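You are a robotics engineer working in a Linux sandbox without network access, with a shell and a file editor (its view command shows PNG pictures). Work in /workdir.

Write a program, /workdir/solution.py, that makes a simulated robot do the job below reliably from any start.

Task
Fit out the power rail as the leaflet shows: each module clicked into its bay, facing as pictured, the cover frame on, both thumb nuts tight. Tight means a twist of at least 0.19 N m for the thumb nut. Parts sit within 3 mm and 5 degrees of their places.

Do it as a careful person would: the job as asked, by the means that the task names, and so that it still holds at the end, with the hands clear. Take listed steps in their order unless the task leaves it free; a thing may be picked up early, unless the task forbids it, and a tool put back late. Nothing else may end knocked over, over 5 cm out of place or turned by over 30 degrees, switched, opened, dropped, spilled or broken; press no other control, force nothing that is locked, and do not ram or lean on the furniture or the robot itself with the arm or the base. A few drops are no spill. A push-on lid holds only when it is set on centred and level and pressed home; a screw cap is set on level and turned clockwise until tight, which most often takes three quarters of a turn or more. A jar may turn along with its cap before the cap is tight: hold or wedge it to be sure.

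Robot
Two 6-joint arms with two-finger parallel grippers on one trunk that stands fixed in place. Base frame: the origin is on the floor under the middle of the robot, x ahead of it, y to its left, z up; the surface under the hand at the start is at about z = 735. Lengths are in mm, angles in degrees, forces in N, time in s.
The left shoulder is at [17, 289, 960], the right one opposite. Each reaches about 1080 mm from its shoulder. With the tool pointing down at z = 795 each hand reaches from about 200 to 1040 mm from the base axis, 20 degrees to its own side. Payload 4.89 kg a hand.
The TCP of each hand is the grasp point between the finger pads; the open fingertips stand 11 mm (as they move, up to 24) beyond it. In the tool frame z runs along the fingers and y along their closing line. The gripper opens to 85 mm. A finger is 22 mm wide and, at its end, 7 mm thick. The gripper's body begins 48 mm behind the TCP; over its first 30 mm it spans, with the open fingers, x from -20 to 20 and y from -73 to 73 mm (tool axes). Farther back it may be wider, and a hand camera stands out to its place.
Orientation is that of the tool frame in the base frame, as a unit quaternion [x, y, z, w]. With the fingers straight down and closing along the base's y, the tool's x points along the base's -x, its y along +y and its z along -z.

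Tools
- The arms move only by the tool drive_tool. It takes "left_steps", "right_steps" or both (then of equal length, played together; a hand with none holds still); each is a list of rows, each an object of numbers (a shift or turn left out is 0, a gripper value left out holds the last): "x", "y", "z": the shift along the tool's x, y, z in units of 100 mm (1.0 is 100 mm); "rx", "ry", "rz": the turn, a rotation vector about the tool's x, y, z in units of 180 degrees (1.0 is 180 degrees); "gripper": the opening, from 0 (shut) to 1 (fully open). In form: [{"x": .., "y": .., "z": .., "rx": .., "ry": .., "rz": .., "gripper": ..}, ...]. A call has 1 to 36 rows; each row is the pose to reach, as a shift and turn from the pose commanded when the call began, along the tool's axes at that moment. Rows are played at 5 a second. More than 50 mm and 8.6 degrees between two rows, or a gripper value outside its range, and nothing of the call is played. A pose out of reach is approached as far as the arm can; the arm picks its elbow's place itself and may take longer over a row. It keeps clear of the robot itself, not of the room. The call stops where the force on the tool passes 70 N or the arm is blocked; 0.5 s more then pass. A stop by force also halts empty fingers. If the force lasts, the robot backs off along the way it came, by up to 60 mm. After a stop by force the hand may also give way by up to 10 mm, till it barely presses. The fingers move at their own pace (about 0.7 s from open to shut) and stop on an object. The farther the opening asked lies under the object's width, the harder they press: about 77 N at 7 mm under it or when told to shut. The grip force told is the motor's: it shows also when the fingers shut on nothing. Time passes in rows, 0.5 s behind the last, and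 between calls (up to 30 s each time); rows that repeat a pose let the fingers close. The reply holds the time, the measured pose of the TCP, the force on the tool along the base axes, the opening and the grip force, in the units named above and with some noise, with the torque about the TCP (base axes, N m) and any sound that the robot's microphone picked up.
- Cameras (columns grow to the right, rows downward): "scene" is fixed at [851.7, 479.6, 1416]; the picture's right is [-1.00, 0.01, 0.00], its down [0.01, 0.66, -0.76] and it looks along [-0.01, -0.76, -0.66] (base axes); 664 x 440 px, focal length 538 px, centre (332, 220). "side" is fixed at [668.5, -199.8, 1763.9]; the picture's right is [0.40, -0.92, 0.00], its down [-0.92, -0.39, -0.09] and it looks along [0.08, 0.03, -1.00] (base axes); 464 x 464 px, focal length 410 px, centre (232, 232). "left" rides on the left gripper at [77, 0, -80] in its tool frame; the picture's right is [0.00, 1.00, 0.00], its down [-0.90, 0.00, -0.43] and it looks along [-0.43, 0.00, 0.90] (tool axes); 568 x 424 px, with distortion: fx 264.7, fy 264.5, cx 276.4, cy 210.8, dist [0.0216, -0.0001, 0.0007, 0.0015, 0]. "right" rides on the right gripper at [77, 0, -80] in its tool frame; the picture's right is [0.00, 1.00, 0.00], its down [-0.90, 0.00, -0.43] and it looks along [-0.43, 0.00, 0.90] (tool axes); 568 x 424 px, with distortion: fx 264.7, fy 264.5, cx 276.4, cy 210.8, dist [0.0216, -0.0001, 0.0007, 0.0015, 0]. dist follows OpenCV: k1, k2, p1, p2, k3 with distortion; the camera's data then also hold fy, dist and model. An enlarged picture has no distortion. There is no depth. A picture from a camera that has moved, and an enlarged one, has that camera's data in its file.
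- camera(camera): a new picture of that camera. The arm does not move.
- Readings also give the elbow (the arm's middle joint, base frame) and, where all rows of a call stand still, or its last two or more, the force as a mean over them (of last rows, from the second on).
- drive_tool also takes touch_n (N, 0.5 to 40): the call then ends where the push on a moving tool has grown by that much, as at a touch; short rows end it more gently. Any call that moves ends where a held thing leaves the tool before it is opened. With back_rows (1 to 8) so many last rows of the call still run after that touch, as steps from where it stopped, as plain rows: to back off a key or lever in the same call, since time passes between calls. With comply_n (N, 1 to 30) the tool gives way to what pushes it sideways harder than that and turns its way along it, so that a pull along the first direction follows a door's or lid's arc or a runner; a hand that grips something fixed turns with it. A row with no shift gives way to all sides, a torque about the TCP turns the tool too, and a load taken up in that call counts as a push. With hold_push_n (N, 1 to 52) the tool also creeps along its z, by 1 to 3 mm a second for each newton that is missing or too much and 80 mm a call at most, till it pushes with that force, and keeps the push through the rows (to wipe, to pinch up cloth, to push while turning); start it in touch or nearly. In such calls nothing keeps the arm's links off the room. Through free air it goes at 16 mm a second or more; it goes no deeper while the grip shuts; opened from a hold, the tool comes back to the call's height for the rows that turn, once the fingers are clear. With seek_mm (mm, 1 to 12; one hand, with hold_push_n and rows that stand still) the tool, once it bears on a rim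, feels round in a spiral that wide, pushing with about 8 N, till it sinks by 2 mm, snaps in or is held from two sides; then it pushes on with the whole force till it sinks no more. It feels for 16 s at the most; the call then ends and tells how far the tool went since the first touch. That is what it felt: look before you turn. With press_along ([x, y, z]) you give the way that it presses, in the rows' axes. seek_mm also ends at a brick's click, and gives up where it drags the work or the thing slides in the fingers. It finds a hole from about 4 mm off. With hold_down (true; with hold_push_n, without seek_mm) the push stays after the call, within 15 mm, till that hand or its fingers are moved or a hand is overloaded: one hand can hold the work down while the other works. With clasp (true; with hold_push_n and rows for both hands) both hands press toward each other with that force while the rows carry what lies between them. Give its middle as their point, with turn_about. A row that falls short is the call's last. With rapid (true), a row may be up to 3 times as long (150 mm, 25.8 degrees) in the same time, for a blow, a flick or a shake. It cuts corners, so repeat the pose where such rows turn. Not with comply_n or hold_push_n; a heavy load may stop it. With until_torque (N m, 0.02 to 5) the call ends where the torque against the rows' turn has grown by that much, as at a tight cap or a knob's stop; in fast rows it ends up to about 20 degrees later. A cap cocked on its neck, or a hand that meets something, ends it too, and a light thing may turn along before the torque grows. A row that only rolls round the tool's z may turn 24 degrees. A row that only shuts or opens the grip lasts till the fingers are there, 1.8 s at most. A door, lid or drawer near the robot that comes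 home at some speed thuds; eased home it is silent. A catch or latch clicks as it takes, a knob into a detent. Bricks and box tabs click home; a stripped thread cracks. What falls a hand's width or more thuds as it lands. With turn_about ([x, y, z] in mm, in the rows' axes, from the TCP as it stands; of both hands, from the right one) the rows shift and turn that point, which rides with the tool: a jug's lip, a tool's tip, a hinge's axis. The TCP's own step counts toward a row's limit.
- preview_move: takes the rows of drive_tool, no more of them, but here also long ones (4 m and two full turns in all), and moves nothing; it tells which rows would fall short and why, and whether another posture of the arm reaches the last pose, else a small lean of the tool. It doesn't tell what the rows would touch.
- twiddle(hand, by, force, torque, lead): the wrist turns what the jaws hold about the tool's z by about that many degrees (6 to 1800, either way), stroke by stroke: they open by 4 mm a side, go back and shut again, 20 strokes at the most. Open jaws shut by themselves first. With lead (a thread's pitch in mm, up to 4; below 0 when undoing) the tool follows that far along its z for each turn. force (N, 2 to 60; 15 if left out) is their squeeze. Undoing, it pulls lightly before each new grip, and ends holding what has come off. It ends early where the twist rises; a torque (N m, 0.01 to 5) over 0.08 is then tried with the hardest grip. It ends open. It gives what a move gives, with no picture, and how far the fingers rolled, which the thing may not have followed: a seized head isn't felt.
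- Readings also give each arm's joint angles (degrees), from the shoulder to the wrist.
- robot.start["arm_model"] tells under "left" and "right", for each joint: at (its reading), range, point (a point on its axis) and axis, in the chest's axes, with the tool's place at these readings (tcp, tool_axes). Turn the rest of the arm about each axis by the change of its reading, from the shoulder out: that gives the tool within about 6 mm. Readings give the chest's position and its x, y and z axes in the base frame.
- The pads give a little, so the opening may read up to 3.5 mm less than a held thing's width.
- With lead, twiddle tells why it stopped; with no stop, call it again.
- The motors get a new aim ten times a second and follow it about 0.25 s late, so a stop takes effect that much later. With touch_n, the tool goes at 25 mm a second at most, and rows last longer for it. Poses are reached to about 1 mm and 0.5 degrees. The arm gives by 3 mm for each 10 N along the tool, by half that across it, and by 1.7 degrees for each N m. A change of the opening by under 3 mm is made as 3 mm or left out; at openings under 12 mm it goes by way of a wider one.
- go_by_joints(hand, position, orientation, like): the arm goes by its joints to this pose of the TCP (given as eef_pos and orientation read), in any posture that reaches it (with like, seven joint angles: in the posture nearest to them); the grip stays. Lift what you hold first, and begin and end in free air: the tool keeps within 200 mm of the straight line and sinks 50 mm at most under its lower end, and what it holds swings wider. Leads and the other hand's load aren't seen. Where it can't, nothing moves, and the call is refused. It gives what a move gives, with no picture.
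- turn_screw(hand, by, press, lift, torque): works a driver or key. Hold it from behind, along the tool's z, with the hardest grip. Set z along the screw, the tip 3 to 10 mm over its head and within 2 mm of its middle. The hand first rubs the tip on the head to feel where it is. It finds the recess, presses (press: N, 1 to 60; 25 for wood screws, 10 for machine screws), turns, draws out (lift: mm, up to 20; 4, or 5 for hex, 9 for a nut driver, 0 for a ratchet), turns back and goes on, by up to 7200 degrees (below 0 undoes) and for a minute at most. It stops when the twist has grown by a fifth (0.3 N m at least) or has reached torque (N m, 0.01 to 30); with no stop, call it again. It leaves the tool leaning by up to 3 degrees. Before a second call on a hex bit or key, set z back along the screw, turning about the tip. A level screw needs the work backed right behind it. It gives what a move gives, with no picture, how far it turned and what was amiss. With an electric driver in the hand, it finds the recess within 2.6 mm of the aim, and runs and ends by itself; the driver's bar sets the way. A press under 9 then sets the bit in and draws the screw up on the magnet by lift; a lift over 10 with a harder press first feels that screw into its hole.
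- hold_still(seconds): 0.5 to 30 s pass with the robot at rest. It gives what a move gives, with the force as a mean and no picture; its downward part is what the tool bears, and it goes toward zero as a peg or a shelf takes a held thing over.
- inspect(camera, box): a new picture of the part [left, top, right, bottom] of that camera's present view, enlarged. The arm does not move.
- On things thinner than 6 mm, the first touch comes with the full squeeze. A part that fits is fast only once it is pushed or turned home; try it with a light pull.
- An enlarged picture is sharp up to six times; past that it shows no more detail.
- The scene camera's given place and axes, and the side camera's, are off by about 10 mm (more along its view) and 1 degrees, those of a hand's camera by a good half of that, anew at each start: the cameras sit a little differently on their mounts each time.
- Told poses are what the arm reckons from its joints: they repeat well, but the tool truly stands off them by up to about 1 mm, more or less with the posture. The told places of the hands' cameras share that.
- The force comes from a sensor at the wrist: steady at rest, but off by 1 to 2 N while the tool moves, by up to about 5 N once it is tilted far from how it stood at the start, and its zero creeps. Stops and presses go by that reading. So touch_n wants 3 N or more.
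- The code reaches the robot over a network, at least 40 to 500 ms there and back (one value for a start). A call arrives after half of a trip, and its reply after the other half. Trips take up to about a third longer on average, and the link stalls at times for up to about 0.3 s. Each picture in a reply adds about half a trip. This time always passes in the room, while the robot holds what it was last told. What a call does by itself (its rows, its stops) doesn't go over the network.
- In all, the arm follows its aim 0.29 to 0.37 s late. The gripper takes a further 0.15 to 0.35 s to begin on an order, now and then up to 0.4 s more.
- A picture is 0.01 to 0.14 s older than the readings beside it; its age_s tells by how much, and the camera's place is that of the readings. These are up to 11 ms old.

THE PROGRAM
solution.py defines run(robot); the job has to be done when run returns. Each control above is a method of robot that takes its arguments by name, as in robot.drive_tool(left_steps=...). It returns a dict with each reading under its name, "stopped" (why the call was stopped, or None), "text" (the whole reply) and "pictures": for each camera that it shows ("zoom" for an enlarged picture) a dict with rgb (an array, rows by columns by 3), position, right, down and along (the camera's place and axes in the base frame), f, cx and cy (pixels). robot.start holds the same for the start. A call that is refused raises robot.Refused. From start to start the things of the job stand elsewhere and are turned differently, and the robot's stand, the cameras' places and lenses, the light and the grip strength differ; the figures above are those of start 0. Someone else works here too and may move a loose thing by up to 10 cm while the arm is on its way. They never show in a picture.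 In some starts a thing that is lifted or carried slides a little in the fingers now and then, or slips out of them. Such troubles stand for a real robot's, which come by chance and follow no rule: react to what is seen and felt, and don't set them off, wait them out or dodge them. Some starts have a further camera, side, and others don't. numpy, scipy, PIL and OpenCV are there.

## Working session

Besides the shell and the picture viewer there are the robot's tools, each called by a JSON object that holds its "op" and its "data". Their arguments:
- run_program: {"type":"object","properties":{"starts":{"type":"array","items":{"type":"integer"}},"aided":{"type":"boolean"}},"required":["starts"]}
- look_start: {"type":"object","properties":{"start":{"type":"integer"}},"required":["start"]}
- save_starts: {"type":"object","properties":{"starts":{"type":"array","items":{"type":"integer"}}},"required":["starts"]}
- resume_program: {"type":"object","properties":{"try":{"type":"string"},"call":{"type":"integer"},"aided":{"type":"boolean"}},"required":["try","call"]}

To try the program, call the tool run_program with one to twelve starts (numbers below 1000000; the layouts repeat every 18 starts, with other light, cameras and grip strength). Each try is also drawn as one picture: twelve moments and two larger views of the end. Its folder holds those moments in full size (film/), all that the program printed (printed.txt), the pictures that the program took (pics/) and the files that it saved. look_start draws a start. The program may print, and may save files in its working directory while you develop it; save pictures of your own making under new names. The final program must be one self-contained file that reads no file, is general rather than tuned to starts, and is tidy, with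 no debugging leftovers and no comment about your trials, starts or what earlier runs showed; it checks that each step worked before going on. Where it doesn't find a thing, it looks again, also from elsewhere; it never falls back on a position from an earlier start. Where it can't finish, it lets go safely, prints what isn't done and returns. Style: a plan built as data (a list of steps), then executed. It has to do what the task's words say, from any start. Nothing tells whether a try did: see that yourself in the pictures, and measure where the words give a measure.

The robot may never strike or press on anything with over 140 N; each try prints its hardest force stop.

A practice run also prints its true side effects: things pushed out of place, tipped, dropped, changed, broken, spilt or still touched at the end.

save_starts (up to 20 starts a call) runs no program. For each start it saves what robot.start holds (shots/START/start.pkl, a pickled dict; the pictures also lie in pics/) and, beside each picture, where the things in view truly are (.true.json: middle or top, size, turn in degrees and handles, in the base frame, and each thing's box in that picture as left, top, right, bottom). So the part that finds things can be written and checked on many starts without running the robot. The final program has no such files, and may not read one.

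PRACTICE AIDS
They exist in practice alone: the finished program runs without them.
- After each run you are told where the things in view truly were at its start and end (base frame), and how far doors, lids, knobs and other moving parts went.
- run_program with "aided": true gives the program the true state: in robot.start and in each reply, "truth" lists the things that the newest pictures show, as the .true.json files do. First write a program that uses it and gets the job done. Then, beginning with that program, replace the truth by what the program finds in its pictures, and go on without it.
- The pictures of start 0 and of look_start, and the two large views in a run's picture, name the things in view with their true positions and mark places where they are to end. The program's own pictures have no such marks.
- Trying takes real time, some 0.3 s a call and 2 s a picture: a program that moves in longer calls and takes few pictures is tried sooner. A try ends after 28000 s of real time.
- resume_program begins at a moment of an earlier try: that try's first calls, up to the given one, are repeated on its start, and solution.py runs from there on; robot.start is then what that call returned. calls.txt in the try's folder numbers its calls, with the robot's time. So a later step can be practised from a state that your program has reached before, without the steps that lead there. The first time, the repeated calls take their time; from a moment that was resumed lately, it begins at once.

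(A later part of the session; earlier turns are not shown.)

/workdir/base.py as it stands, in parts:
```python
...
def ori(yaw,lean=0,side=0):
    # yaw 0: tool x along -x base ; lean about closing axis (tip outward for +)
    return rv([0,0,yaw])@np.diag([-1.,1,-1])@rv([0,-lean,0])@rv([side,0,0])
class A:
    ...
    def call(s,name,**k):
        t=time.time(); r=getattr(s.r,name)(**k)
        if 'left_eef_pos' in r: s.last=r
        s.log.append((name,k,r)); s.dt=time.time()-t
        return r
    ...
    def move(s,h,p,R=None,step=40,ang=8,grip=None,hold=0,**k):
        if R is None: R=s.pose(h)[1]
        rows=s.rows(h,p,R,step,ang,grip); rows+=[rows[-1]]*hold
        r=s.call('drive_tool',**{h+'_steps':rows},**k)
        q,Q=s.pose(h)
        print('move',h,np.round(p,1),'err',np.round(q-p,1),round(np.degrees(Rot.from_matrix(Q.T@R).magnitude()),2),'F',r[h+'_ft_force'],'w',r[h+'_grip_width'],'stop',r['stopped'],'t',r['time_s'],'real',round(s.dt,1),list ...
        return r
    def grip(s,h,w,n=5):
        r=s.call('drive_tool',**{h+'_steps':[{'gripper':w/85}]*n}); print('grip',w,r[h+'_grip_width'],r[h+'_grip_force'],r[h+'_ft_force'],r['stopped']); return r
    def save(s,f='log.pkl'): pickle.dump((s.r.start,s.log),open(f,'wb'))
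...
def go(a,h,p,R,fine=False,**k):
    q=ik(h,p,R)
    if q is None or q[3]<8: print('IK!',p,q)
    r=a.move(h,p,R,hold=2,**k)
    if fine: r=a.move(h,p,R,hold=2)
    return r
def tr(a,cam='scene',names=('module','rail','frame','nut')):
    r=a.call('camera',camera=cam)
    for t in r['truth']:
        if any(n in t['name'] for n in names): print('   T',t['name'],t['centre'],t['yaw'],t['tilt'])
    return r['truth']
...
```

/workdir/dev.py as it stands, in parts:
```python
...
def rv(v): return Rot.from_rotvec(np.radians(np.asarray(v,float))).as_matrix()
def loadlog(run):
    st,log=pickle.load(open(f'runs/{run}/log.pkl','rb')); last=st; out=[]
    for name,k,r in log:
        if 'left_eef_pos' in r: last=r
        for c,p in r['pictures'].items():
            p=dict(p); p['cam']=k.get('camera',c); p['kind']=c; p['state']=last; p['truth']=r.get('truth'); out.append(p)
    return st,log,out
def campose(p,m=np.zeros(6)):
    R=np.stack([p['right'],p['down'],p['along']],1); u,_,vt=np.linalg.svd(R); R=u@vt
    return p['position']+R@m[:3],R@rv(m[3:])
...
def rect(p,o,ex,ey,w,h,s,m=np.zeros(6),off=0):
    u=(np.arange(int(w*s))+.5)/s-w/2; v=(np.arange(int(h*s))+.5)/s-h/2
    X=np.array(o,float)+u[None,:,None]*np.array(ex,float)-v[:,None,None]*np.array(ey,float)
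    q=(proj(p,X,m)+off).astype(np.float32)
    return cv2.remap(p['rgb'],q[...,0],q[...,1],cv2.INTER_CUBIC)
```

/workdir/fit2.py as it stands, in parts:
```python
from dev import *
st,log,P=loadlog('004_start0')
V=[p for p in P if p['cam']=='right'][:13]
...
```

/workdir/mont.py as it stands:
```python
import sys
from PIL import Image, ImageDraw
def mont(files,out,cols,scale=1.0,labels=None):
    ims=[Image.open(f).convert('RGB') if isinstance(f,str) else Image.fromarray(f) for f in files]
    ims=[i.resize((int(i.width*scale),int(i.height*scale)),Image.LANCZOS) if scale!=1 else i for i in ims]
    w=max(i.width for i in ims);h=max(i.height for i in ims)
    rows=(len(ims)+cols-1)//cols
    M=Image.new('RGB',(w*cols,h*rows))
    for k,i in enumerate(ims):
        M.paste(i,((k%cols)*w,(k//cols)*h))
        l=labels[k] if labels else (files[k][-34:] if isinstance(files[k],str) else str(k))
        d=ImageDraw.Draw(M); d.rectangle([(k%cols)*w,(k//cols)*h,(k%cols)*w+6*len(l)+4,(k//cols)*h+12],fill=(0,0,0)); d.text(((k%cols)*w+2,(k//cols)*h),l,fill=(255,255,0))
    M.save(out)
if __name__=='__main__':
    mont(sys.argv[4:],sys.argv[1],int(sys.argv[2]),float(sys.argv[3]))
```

```bash
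cd /workdir; cut -c1-200 $(ls -d runs/* | tail -1)/printed.txt | grep -v "^left_\|^chest\|elbow"
```

```text
move left [ 560  250 1000] err [ 0.2 -0.2 -0.2] 0.23 F [-0.1, -0.2, -0.4] w 85.3 stop None t 1.7 real 2.6 [] [4.0, 6.0, 0.0, 105.0, 111.1, 89.8, 4.0]
move right [ 831 -253  850] err [-0.3  0.4 -0.2] 0.21 F [0.0, -0.4, -0.2] w 62.3 stop None t 5.3 real 5.5 [] [2.4, 48.0, 0.0, 64.8, 112.7, 89.9, -8.7]
move right [ 831 -253  789] err [-0.2 -0.3 -0.1] 0.21 F [-0.1, -0.2, 0.2] w 62.3 stop None t 6.8 real 2.7 [] [2.4, 52.0, 0.0, 67.0, 118.9, 89.9, -8.7]
move right [ 831 -253  789] err [-0.3 -0.2  0. ] 0.55 F [0.0, 0.1, 0.2] w 62.3 stop None t 8.2 real 2.7 [] [2.5, 51.9, 0.0, 67.3, 119.5, 90.3, -8.1]
grip 0 44.1 66.8 [0.3, 0.0, 0.1] None
move right [ 831 -253  850] err [ 0.4  0.7 -0.4] 0.3 F [0.0, -0.1, -0.5] w 44.1 stop None t 12.3 real 4.9 [] [2.5, 48.2, 0.0, 64.5, 112.6, 89.9, -8.8]
move right [ 923 -145  835] err [-0.4 -0.4 -0.2] 0.36 F [0.0, 0.2, -0.2] w 44.1 stop None t 16.1 real 10.9 [] [9.1, 71.8, 0.0, 20.4, 92.2, 90.0, 98.9]
move right [ 923 -145  835] err [ 0.5  0.1 -0.2] 0.23 F [0.2, -0.2, 0.0] w 44.1 stop None t 17.4 real 5.6 [] [9.2, 72.2, 0.0, 19.8, 91.9, 90.0, 99.4]
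move right [ 923 -145  824] err [0.1 0.  0.9] 0.51 F [0.4, -0.3, -0.1] w 44.1 stop None t 19.0 real 4.2 [] [9.2, 71.5, 0.0, 22.7, 94.7, 90.0, 99.4]
move right [ 923 -145  824] err [-0.2  0.  -0.3] 0.4 F [0.2, -0.4, -0.2] w 44.1 stop None t 20.3 real 4.0 [] [9.3, 72.2, 0.0, 21.4, 93.6, 90.3, 99.5]
step [923.1, -145.0, 820.6] [0.3, -0.1, -0.2] [0.01, 0.07, 0.01] 44.1 None {}
step [923.0, -145.0, 817.3] [0.4, 0.7, -0.3] [0.02, 0.06, 0.01] 44.1 None {}
step [922.9, -144.7, 815.5] [-0.5, 0.8, 0.1] [0.09, 0.03, 0.02] 44.1 None {}
step [922.9, -144.6, 813.7] [-0.7, 0.3, 3.6] [0.07, 0.02, 0.01] 44.1 None {}
step [923.1, -144.6, 810.9] [-0.4, 0.5, 4.8] [0.03, 0.01, 0.04] 44.1 None {}
step [922.9, -144.4, 808.4] [0.0, 0.5, 4.6] [0.02, 0.05, 0.01] 44.1 None {}
step [922.9, -144.4, 807.1] [-0.8, 0.4, 7.5] [0.02, 0.12, 0.03] 44.1 None {}
step [922.9, -144.6, 806.6] [-1.5, 0.2, 9.5] [0.03, 0.12, 0.04] 44.1 None {}
step [922.9, -144.6, 806.2] [-2.0, 0.0, 11.3] [0.02, 0.13, 0.02] 44.1 None {}
step [922.9, -144.7, 805.6] [-2.4, 0.0, 12.4] [0.01, 0.16, 0.03] 44.1 None {}
step [923.0, -144.7, 805.2] [-2.7, -0.1, 14.2] [0.0, 0.21, 0.02] 44.1 None {}
step [923.0, -144.7, 803.9] [-2.9, -0.2, 14.1] [0.01, 0.18, 0.03] 44.1 None {}
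step [923.1, -144.7, 802.5] [-1.0, 1.0, 14.3] [0.08, 0.12, 0.04] 44.1 None {'heard': 'snap'}
step [923.3, -144.7, 801.5] [-2.9, -0.4, 14.9] [0.06, 0.21, 0.03] 44.1 None {}
step [923.3, -144.8, 801.4] [-0.4, 1.0, 17.0] [0.14, 0.35, 0.02] 44.1 None {}
step [923.4, -144.8, 801.4] [-3.4, -0.7, 20.3] [0.08, 0.31, 0.02] 44.1 None {}
   T power rail [923.0, -265.0, 772.0] -90.0 0
   T red switch module [923.0, -145.0, 774.0] -90.0 0
   T power rail leaflet [1189.0, -265.0, 868.0] -90.0 0
step [923.4, -144.8, 801.4] [2.4, 1.9, 5.9] [0.1, 0.17, 0.02] 44.1 None {}
grip 62 62.3 0.1 [0.1, -0.2, 0.3] None
move right [ 923 -145  850] err [-0.6 -0.4 -4.4] 0.49 F [0.6, -0.1, -0.3] w 62.3 stop None t 48.0 real 3.4 [] [9.1, 72.0, 0.0, 18.6, 90.3, 89.8, 98.8]
   T power rail [923.0, -265.0, 772.0] -90.0 0
   T red switch module [923.0, -145.0, 774.0] -90.0 0
   T power rail leaflet [1189.0, -265.0, 868.0] -90.0 0
move right [ 737 -236  870] err [ 0.2  0.3 -0.7] 0.55 F [0.2, -0.3, 0.1] w 62.3 stop None t 50.6 real 5.2 [] [4.3, 35.7, 0.0, 83.9, 119.7, 90.2, 55.7]
move right [ 737 -236  787] err [-0.5  0.5  0.2] 0.33 F [0.3, -0.3, 0.3] w 62.3 stop None t 52.8 real 3.5 [] [4.2, 41.8, 0.0, 87.4, 129.5, 89.9, 55.2]
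move right [ 737 -236  787] err [ 0.4 -0.2  0.5] 0.56 F [0.2, -0.5, 0.0] w 62.3 stop None t 54.1 real 3.1 [] [4.1, 42.1, 0.0, 86.7, 128.4, 89.9, 54.6]
grip 0 46.4 66.4 [-0.2, -0.7, 3.0] None
   T yellow network module [738.0, -235.0, 760.0] 130.0 13
move right [ 737 -236  850] err [0.  0.1 0.1] 0.35 F [-0.5, -0.6, -0.1] w 34.5 stop stopped in row 4 (right hand): the held thing left the tool; the commanded pose is now the measured one t 58.1 real 
   T yellow network module [710.0, -284.0, 757.0] 154.0 90
move right [ 800 -330  850] err [-0.1 -0.6 -0.3] 0.43 F [0.2, -0.2, 0.1] w 0.0 stop None t 60.8 real 4.5 [] [-3.5, 42.4, 0.0, 75.3, 117.5, 89.7, -3.3]
move right [ 800 -330  780] err [-0.1  0.   0.2] 0.11 F [0.4, -0.1, 0.1] w 0.0 stop None t 64.4 real 6.6 [] [-3.5, 47.4, 0.0, 77.7, 124.9, 89.8, -3.2]
grip 62 62.3 0.1 [0.4, -0.1, 0.3] None
move right [ 800 -330  870] err [-0.5  0.3 -0.2] 0.29 F [0.2, 0.0, 0.2] w 62.3 stop None t 68.7 real 2.9 [] [-3.2, 46.0, 0.0, 63.3, 99.6, 90.7, -3.2]
   T yellow network module [710.0, -284.0, 757.0] 154.0 90
move right [ 668 -200  870] err [ 0.1 -0.1  0.3] 0.25 F [0.3, -0.4, 0.3] w 62.3 stop None t 72.8 real 5.8 [] [8.0, 29.2, 0.0, 94.6, 123.8, 90.1, 104.8]
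move right [ 668 -200  781] err [-0.2  0.1  0.2] 0.3 F [0.2, -0.1, 0.2] w 62.3 stop None t 75.1 real 4.0 [] [8.0, 36.9, 0.0, 98.0, 134.8, 90.1, 104.8]
move right [ 668 -200  781] err [-0.3  0.1  0.3] 0.34 F [0.2, 0.0, 0.2] w 62.3 stop None t 76.4 real 2.7 [] [8.0, 36.9, 0.0, 98.0, 134.8, 90.1, 105.3]
grip 0 44.1 66.6 [0.0, 0.2, 3.3] None
move right [ 668 -200  850] err [-0.2 -0.2 -0.8] 0.29 F [0.1, -0.2, -0.7] w 44.1 stop None t 80.3 real 5.4 [] [7.9, 30.8, 0.0, 95.8, 126.7, 90.0, 105.2]
move right [ 923.  -287.5  835. ] err [ 0.6  1.6 -0.4] 0.23 F [0.4, 0.0, -0.3] w 44.1 stop None t 82.9 real 7.9 [] [0.0, 63.1, 0.0, 38.0, 101.1, 90.1, 89.8]
move right [ 923.  -287.5  824. ] err [0.3 0.1 0.2] 0.4 F [-0.2, 0.1, -0.3] w 44.1 stop None t 84.3 real 4.8 [] [-0.2, 63.2, 0.0, 39.5, 102.9, 89.7, 89.6]
move right [ 923.  -287.5  824. ] err [0.3 0.3 0.1] 0.2 F [0.1, -0.3, -0.2] w 44.1 stop None t 85.7 real 4.9 [] [-0.1, 63.5, 0.0, 38.7, 102.1, 90.1, 89.7]
step [923.4, -287.4, 823.5] [-0.9, -0.4, 3.1] [0.07, -0.01, 0.01] 44.1 None {}
step [923.4, -287.5, 823.5] [-1.9, -0.9, 5.8] [0.15, -0.03, 0.02] 44.1 None {}
step [923.4, -287.5, 823.4] [-1.9, -1.1, 8.5] [0.22, 0.08, 0.0] 44.1 None {}
step [923.4, -287.6, 823.4] [-2.7, -1.0, 11.8] [0.24, 0.09, 0.02] 44.1 None {}
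step [923.4, -287.6, 823.4] [-1.6, -2.5, 15.4] [0.3, 0.09, 0.04] 44.1 None {}
step [923.5, -287.7, 823.3] [-2.4, -2.4, 19.1] [0.31, 0.15, 0.06] 44.1 None {}
step [923.5, -287.7, 823.3] [-2.5, -2.4, 22.0] [0.36, 0.33, 0.03] 44.1 None {}
step [923.6, -287.8, 823.2] [-3.1, -2.7, 25.3] [0.45, 0.34, 0.03] 44.1 None {}
   T power rail [923.0, -265.0, 772.0] -90.0 0
   T blue charger module [923.0, -287.0, 794.0] -90.0 1
   T power rail leaflet [1189.0, -265.0, 868.0] -90.0 0
step [923.6, -287.6, 823.3] [-1.6, -2.1, 16.0] [0.32, 0.16, 0.05] 44.1 None {}
time_s: 103.4
right_eef_pos: [923.7, -289.1, 803.2]
right_orientation: [0.709, 0.705, -0.004, 0.008]
right_ft_force: [-5.9, -0.1, 4.4]
right_mean force: [-0.9, 0.34, 16.32]
right_moment: [-0.03, 0.02, -0.01]
right_grip_width: 44.1
right_grip_force: 66.1
right_joint angles: [0.0, 64.4, 0.0, 40.2, 104.9, 90.9, 90.3]
right joints allow a turn about the tool's z of: [80.0, -260.0]
the right tool went since the first touch: [0.2, -1.6, -20.2]
heard: snap
stopped in row 5 (right hand): it sank and bears again, or is held from two sides; the commanded pose is now the measured one
   T power rail [924.0, -265.0, 772.0] -90.0 0
   T blue charger module [924.0, -289.0, 774.0] -90.0 0
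   T power rail leaflet [1189.0, -265.0, 868.0] -90.0 0
```

```bash
cd /workdir; ls runs/005_start4/pics/ | grep png | tr '\n' ' '; python3 mont.py v/a.png 4 .85 $(ls runs/005_start4/pics/*right.png runs/005_start4/pics/*zoom.png | sort | tail -n +2 | head -12); python3 mont.py v/b.png 3 1 shots/15/pics/000_{right,left,scene}.png shots/4/pics/000_{right,left}.png shots/12/pics/000_right.png; grep -h -o '"name": "[a-z ]*"' shots/*/pics/*.true.json | sort | uniq -c; python3 - <<'E'
from dev import *
st,log,P=loadlog('005_start4'); T={}
for p in P:
    for t in p['truth']: T[t['name']]=t
for n,t in T.items():
    if 'module' not in n: print(t)
E
```

```text
000_left.png 000_right.png 000_scene.png 000_side.png 008_right.png 013_right.png 016_right.png 037_scene.png 042_right.png 044_right.png 045_zoom.png 050_right.png 051_scene.png 053_scene.png 059_right.png 060_zoom.png 063_right.png 064_zoom.png 084_scene.png 088_scene.png       8 "name": "beige work board"
     72 "name": "blue charger module"
     72 "name": "cover frame"
     64 "name": "green roof"
     72 "name": "green video module"
     72 "name": "mast"
     48 "name": "model tree"
     72 "name": "power rail"
     72 "name": "red porch"
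     72 "name": "red switch module"
     72 "name": "site sign"
    144 "name": "thumb nut"
    144 "name": "white outlet module"
     64 "name": "white roof"
     72 "name": "yellow network module"
{'name': 'power rail', 'centre': [924.0, -265.0, 772.0], 'size': [360.0, 84.0, 58.0], 'yaw': -90.0, 'tilt': 0, 'foot_top_z': [743.0, 801.0]}
{'name': 'cover frame', 'centre': [1033.0, -265.0, 750.0], 'size': [352.0, 58.0, 14.0], 'yaw': -90.0, 'tilt': 0, 'foot_top_z': [743.0, 757.0]}
{'name': 'thumb nut', 'centre': [724.0, -479.0, 743.0], 'size': [26.0, 26.0, 16.0], 'yaw': -78.0, 'tilt': 0, 'foot_top_z': [735.0, 751.0]}
{'name': 'beige work board', 'centre': [918.0, -265.0, 739.0], 'size': [520.0, 340.0, 8.0], 'yaw': -90.0, 'tilt': 0, 'foot_top_z': [735.0, 743.0]}
{'name': 'green roof', 'centre': [866.0, 52.0, 748.0], 'size': [50.0, 50.0, 10.0], 'yaw': -90.0, 'tilt': 0, 'foot_top_z': [743.0, 753.0]}
{'name': 'red porch', 'centre': [788.0, 62.0, 761.0], 'size': [54.0, 24.0, 37.0], 'yaw': -90.0, 'tilt': 0, 'foot_top_z': [743.0, 780.0]}
{'name': 'model tree', 'centre': [818.0, 320.0, 769.0], 'size': [24.0, 24.0, 52.0], 'yaw': -90.0, 'tilt': 0, 'foot_top_z': [743.0, 795.0]}
{'name': 'site sign', 'centre': [818.0, 195.0, 762.0], 'size': [42.0, 6.0, 38.0], 'yaw': -90.0, 'tilt': 0, 'foot_top_z': [743.0, 781.0]}
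{'name': 'orange bridge storey', 'centre': [1003.0, 50.0, 753.0], 'size': [150.0, 50.0, 20.0], 'yaw': 0.0, 'tilt': 0, 'foot_top_z': [743.0, 763.0]}
{'name': 'power rail leaflet', 'centre': [1189.0, -265.0, 868.0], 'size': [420.0, 193.0, 265.0], 'yaw': -90.0, 'tilt': 0, 'foot_top_z': [735.0, 1000.0]}
{'name': 'grey podium', 'centre': [996.0, 133.0, 755.0], 'size': [168.0, 58.0, 24.0], 'yaw': 0.0, 'tilt': 0, 'foot_top_z': [743.0, 767.0]}
{'name': 'white roof', 'centre': [856.0, 133.0, 748.0], 'size': [50.0, 50.0, 10.0], 'yaw': -90.0, 'tilt': 0, 'foot_top_z': [743.0, 753.0]}
{'name': 'mast', 'centre': [783.0, 133.0, 768.0], 'size': [24.0, 24.0, 50.0], 'yaw': 0.0, 'tilt': 0, 'foot_top_z': [743.0, 793.0]}
```

View /workdir/v/a.png

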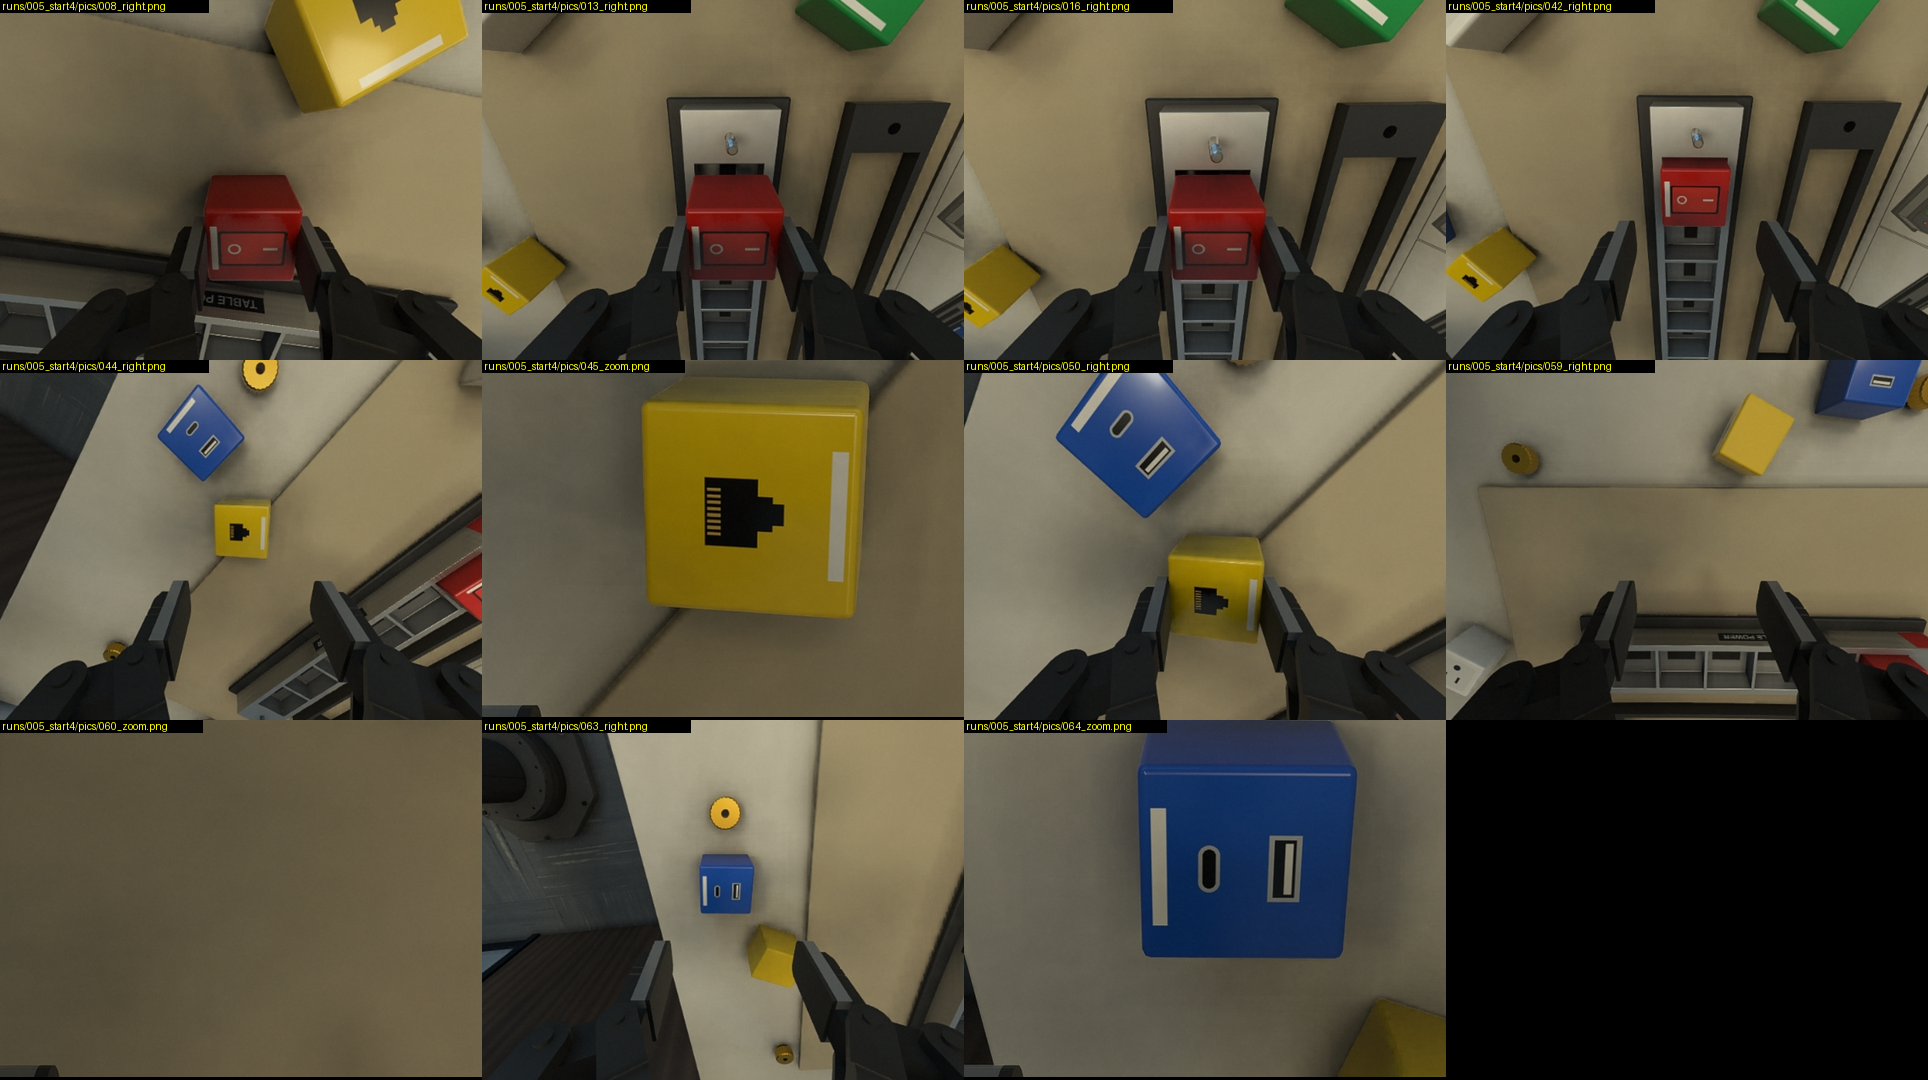

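View /workdir/v/b.png

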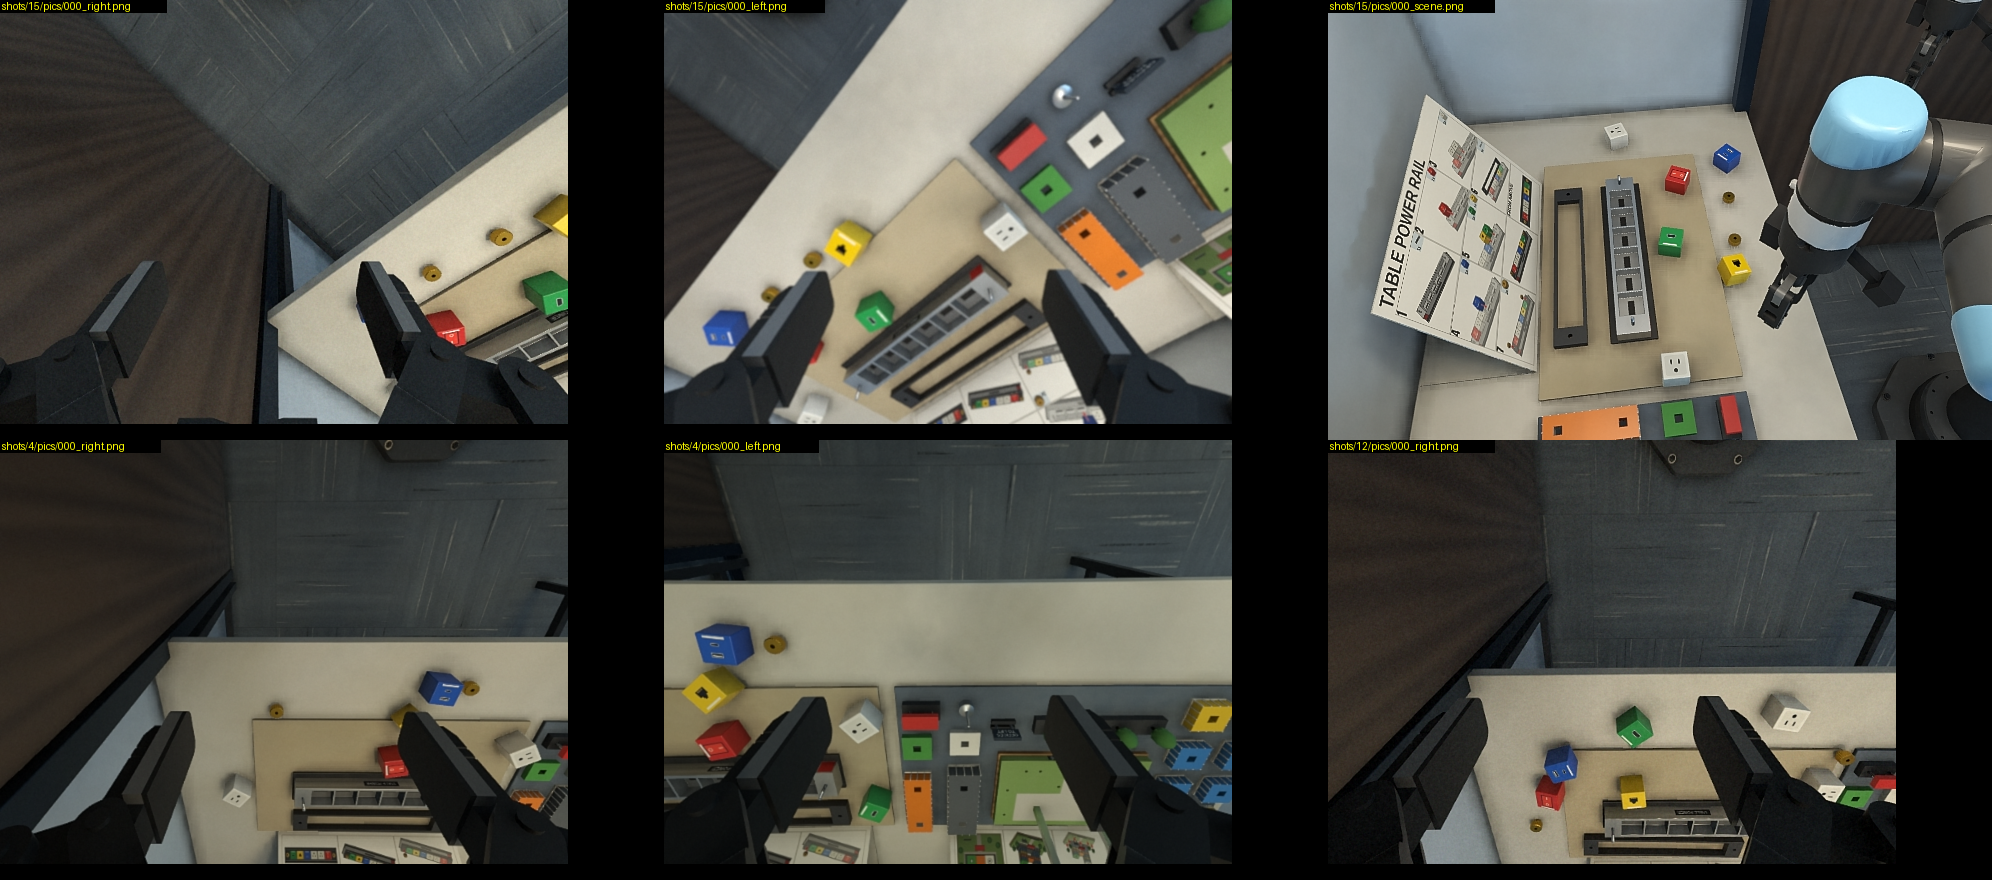

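```bash
cd /workdir; cat >> dev.py <<'E'
def back(p,uv,z,m=np.zeros(6)):
    c,R=campose(p,m); x=np.array([(uv[0]-p['cx'])/p['f'],(uv[1]-p['cy'])/p['f']])
    if 'dist' in p: x=x/(1+p['dist'][0]*(x@x))
    d=R@[*x,1]; return c+d*(z-c[2])/d[2]
def shot(s): return pickle.load(open(f'shots/{s}/start.pkl','rb'))
E
python3 - <<'E'
from dev import *
from mont import mont
p=shot(4)['pictures']['right']; print([back(p,u,0).round() for u in ((229,5),(232,125))])
p=shot(15)['pictures']['right']; print([((back(p,u,0)-[836.5,461.5,0])@rv([0,0,45])).round() for u in ((62,0),(270,185))])
p=shot(12)['pictures']['right']; print([back(p,u,0).round() for u in ((212,5),(219,135))])
st,log,P=loadlog('004_start0'); m=np.load('m0.npy')[3:9]
L=[p for p in P if p['cam']=='left'][0]
ims=[]
R=[p for p in P if p['kind']=='right']
for p,mm in ((st['pictures']['right'],m),(L,np.zeros(6)),(R[18],m)):
    im=rect(p,[700,-500,735],[0,-1,0],[1,0,0],300,300,2,mm,-.5).copy()
    for k in range(-140,141,20):
        cv2.line(im,(300+k*2,0),(300+k*2,10),(255,255,0)); cv2.putText(im,str(-500-k),(285+k*2,22),0,.35,(255,0,255))
        cv2.line(im,(0,300-k*2),(10,300-k*2),(255,255,0)); cv2.putText(im,str(700+k),(12,304-k*2),0,.35,(255,0,255))
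    ims.append((255*(im/255.)**.7).astype(np.uint8))
st,log,P=loadlog('005_start4'); Z=[p for p in P if p['kind']=='zoom']
# homography from the four outline corners for blue and yellow
Image.fromarray(Z[0]['rgb']).resize((1136,842)).save('v/y.png');Image.fromarray(Z[2]['rgb']).resize((1136,842)).save('v/bl.png')
R_=rv([0,0,-97]); im=rect(Z[2],[668,-200,773],R_[:,0],R_[:,1],60,60,10,np.zeros(6),-.5).copy(); ims.append(im)
im=cv2.warpPerspective(Z[0]['rgb'],cv2.getPerspectiveTransform(np.float32([[188,49],[449,55],[439,304],[194,287]]),np.float32([[520,80],[520,520],[80,520],[80,80]])),(600,600)); ims.append(im)
ims.append(rect(R[12],[1033,-300,757],[0,-1,0],[1,0,0],120,120,5,m,-.5))
mont(ims,'v/a.png',3)
E
```

```text
[array([ 167., -633.,    0.]), array([ 563., -653.,    0.])]
[array([-1265.,  -424.,     0.]), array([-346., -399.,    0.])]
[array([ 127., -562.,    0.]), array([ 550., -581.,    0.])]
```

View /workdir/v/a.png

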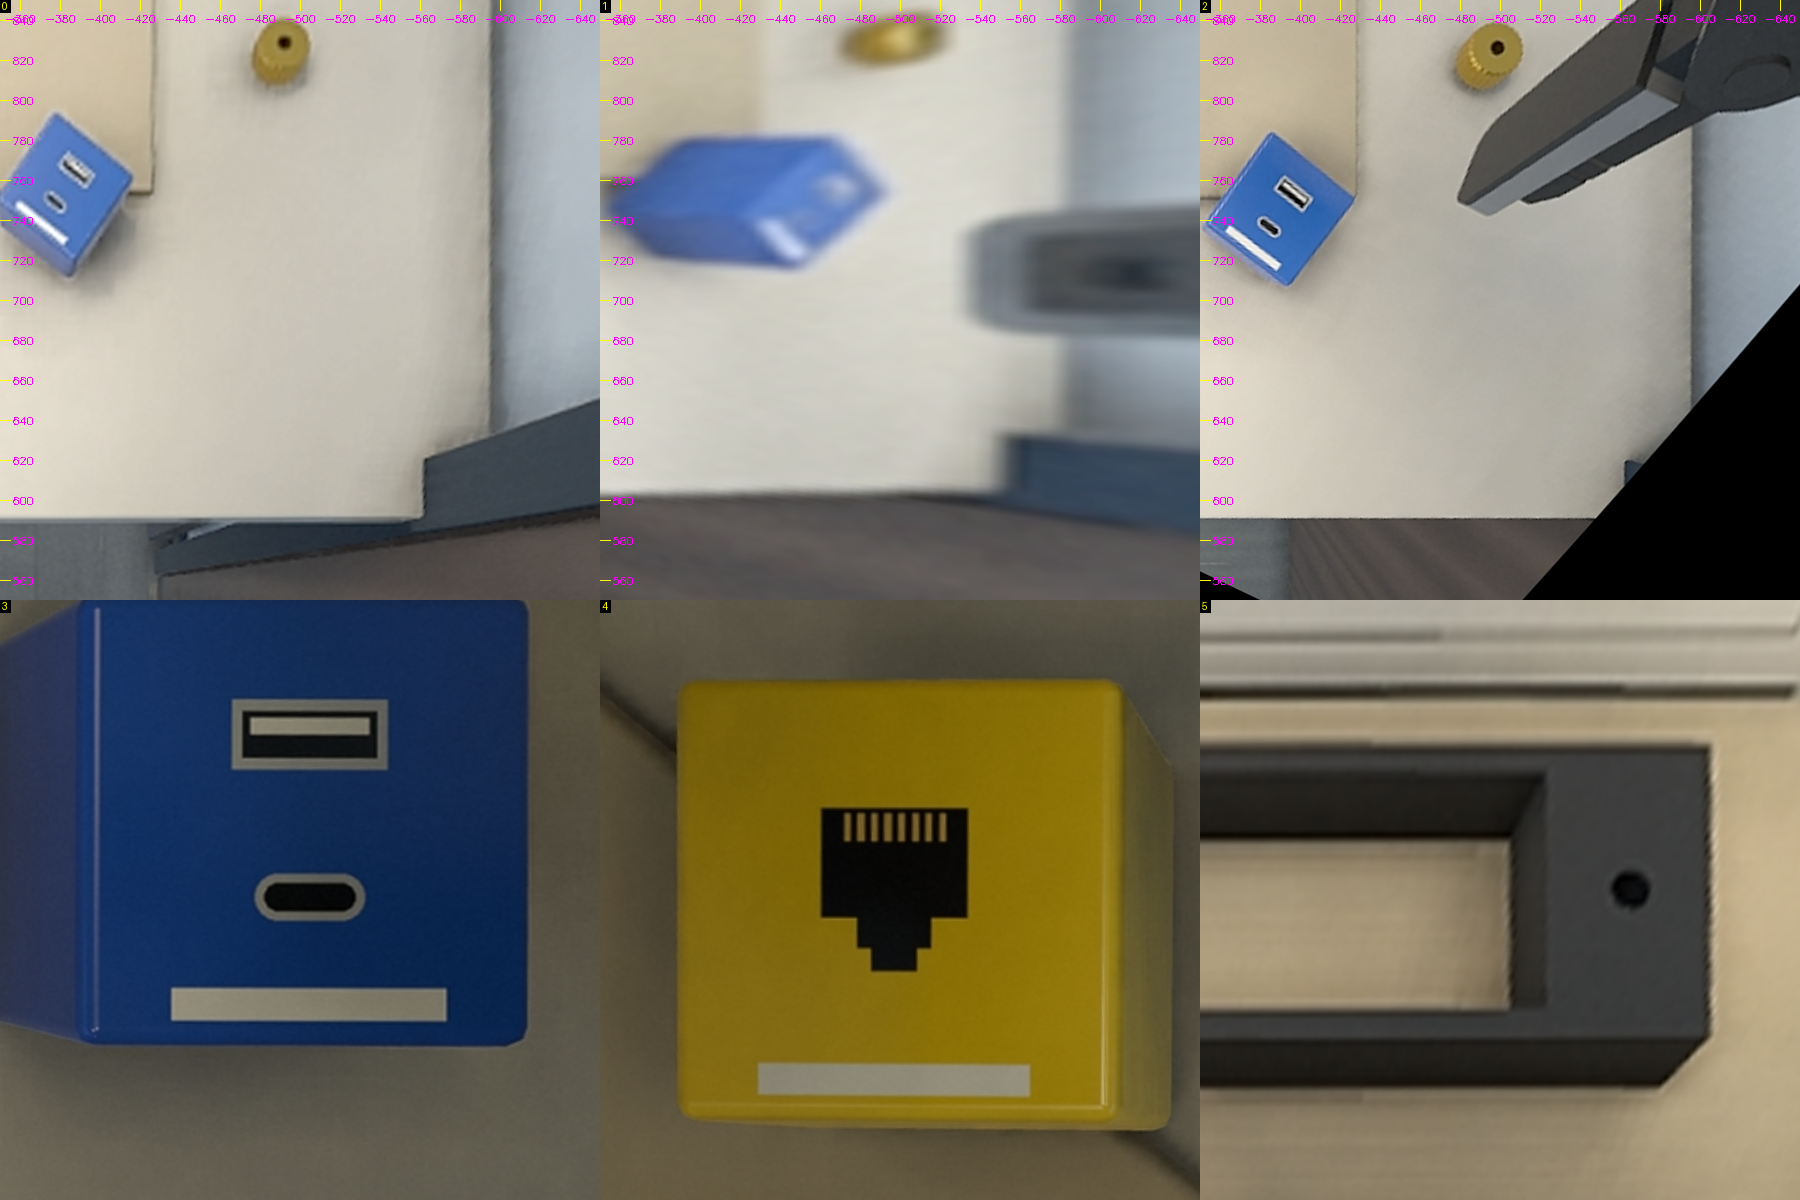

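```bash
cd /workdir; cat > t4.py <<'E'
def run(robot):
    a=A(robot); h='right'; T={}
    for t in robot.start['truth']: T.setdefault(t['name'],[]).append(t)
    y0=T['power rail'][0]['centre'][1]
    a.move('left',[560,250,1000],ori(0))
    R=ori(0,22); z=R[:,2]
    tipdrop=24*np.cos(np.radians(22))+11*np.sin(np.radians(22))
    g=np.array([1033-14*np.sin(np.radians(22)),y0-159.7,744.5+tipdrop])
    go(a,h,g-z*70,R,grip=48); go(a,h,g,R,fine=True); a.grip(h,0); a.call('camera',camera='right')
    go(a,h,g+[0,0,66],R); tr(a,names=('frame',)); print(a.last[h+'_ft_force'],a.last[h+'_moment'])
    g2=g+[-110,0,66]; go(a,h,g2,R,fine=True); tr(a,'right',names=('frame',))
    r=a.move(h,g+[-110,0,30],R,touch_n=5); tr(a,names=('frame','power rail'))
    a.grip(h,48); go(a,h,g+[-110,0,100],R); tr(a,'right',names=('frame','power rail'))
    n=min(T['thumb nut'],key=lambda t:t['centre'][0])['centre']; R=ori(-90 if y0<-250 else 0)
    go(a,h,[n[0],n[1],n[2]+80],R,grip=42); a.call('camera',camera='right'); go(a,h,[n[0],n[1],n[2]+8+11],R,fine=True); a.grip(h,0); a.call('camera',camera='right')
    go(a,h,[n[0],n[1],860],R); R=ori(0); go(a,h,[923,y0-160,850],R); a.call('camera',camera='right'); go(a,h,[923,y0-160,832],R,fine=True); a.call('camera',camera='right')
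    r=a.move(h,[923,y0-160,805],R,touch_n=4); tr(a,names=('nut',))
    for i in range(3):
        r=a.call('twiddle',hand=h,by=360,force=15,torque=0.25,lead=1.5); print([l for l in r['text'].split('\n') if not l.startswith(('left','chest'))],a.dt); tr(a,'right',names=('nut','power rail'))
    a.save()
E
cat base.py t4.py > solution.py
```

```text
(no output)
```

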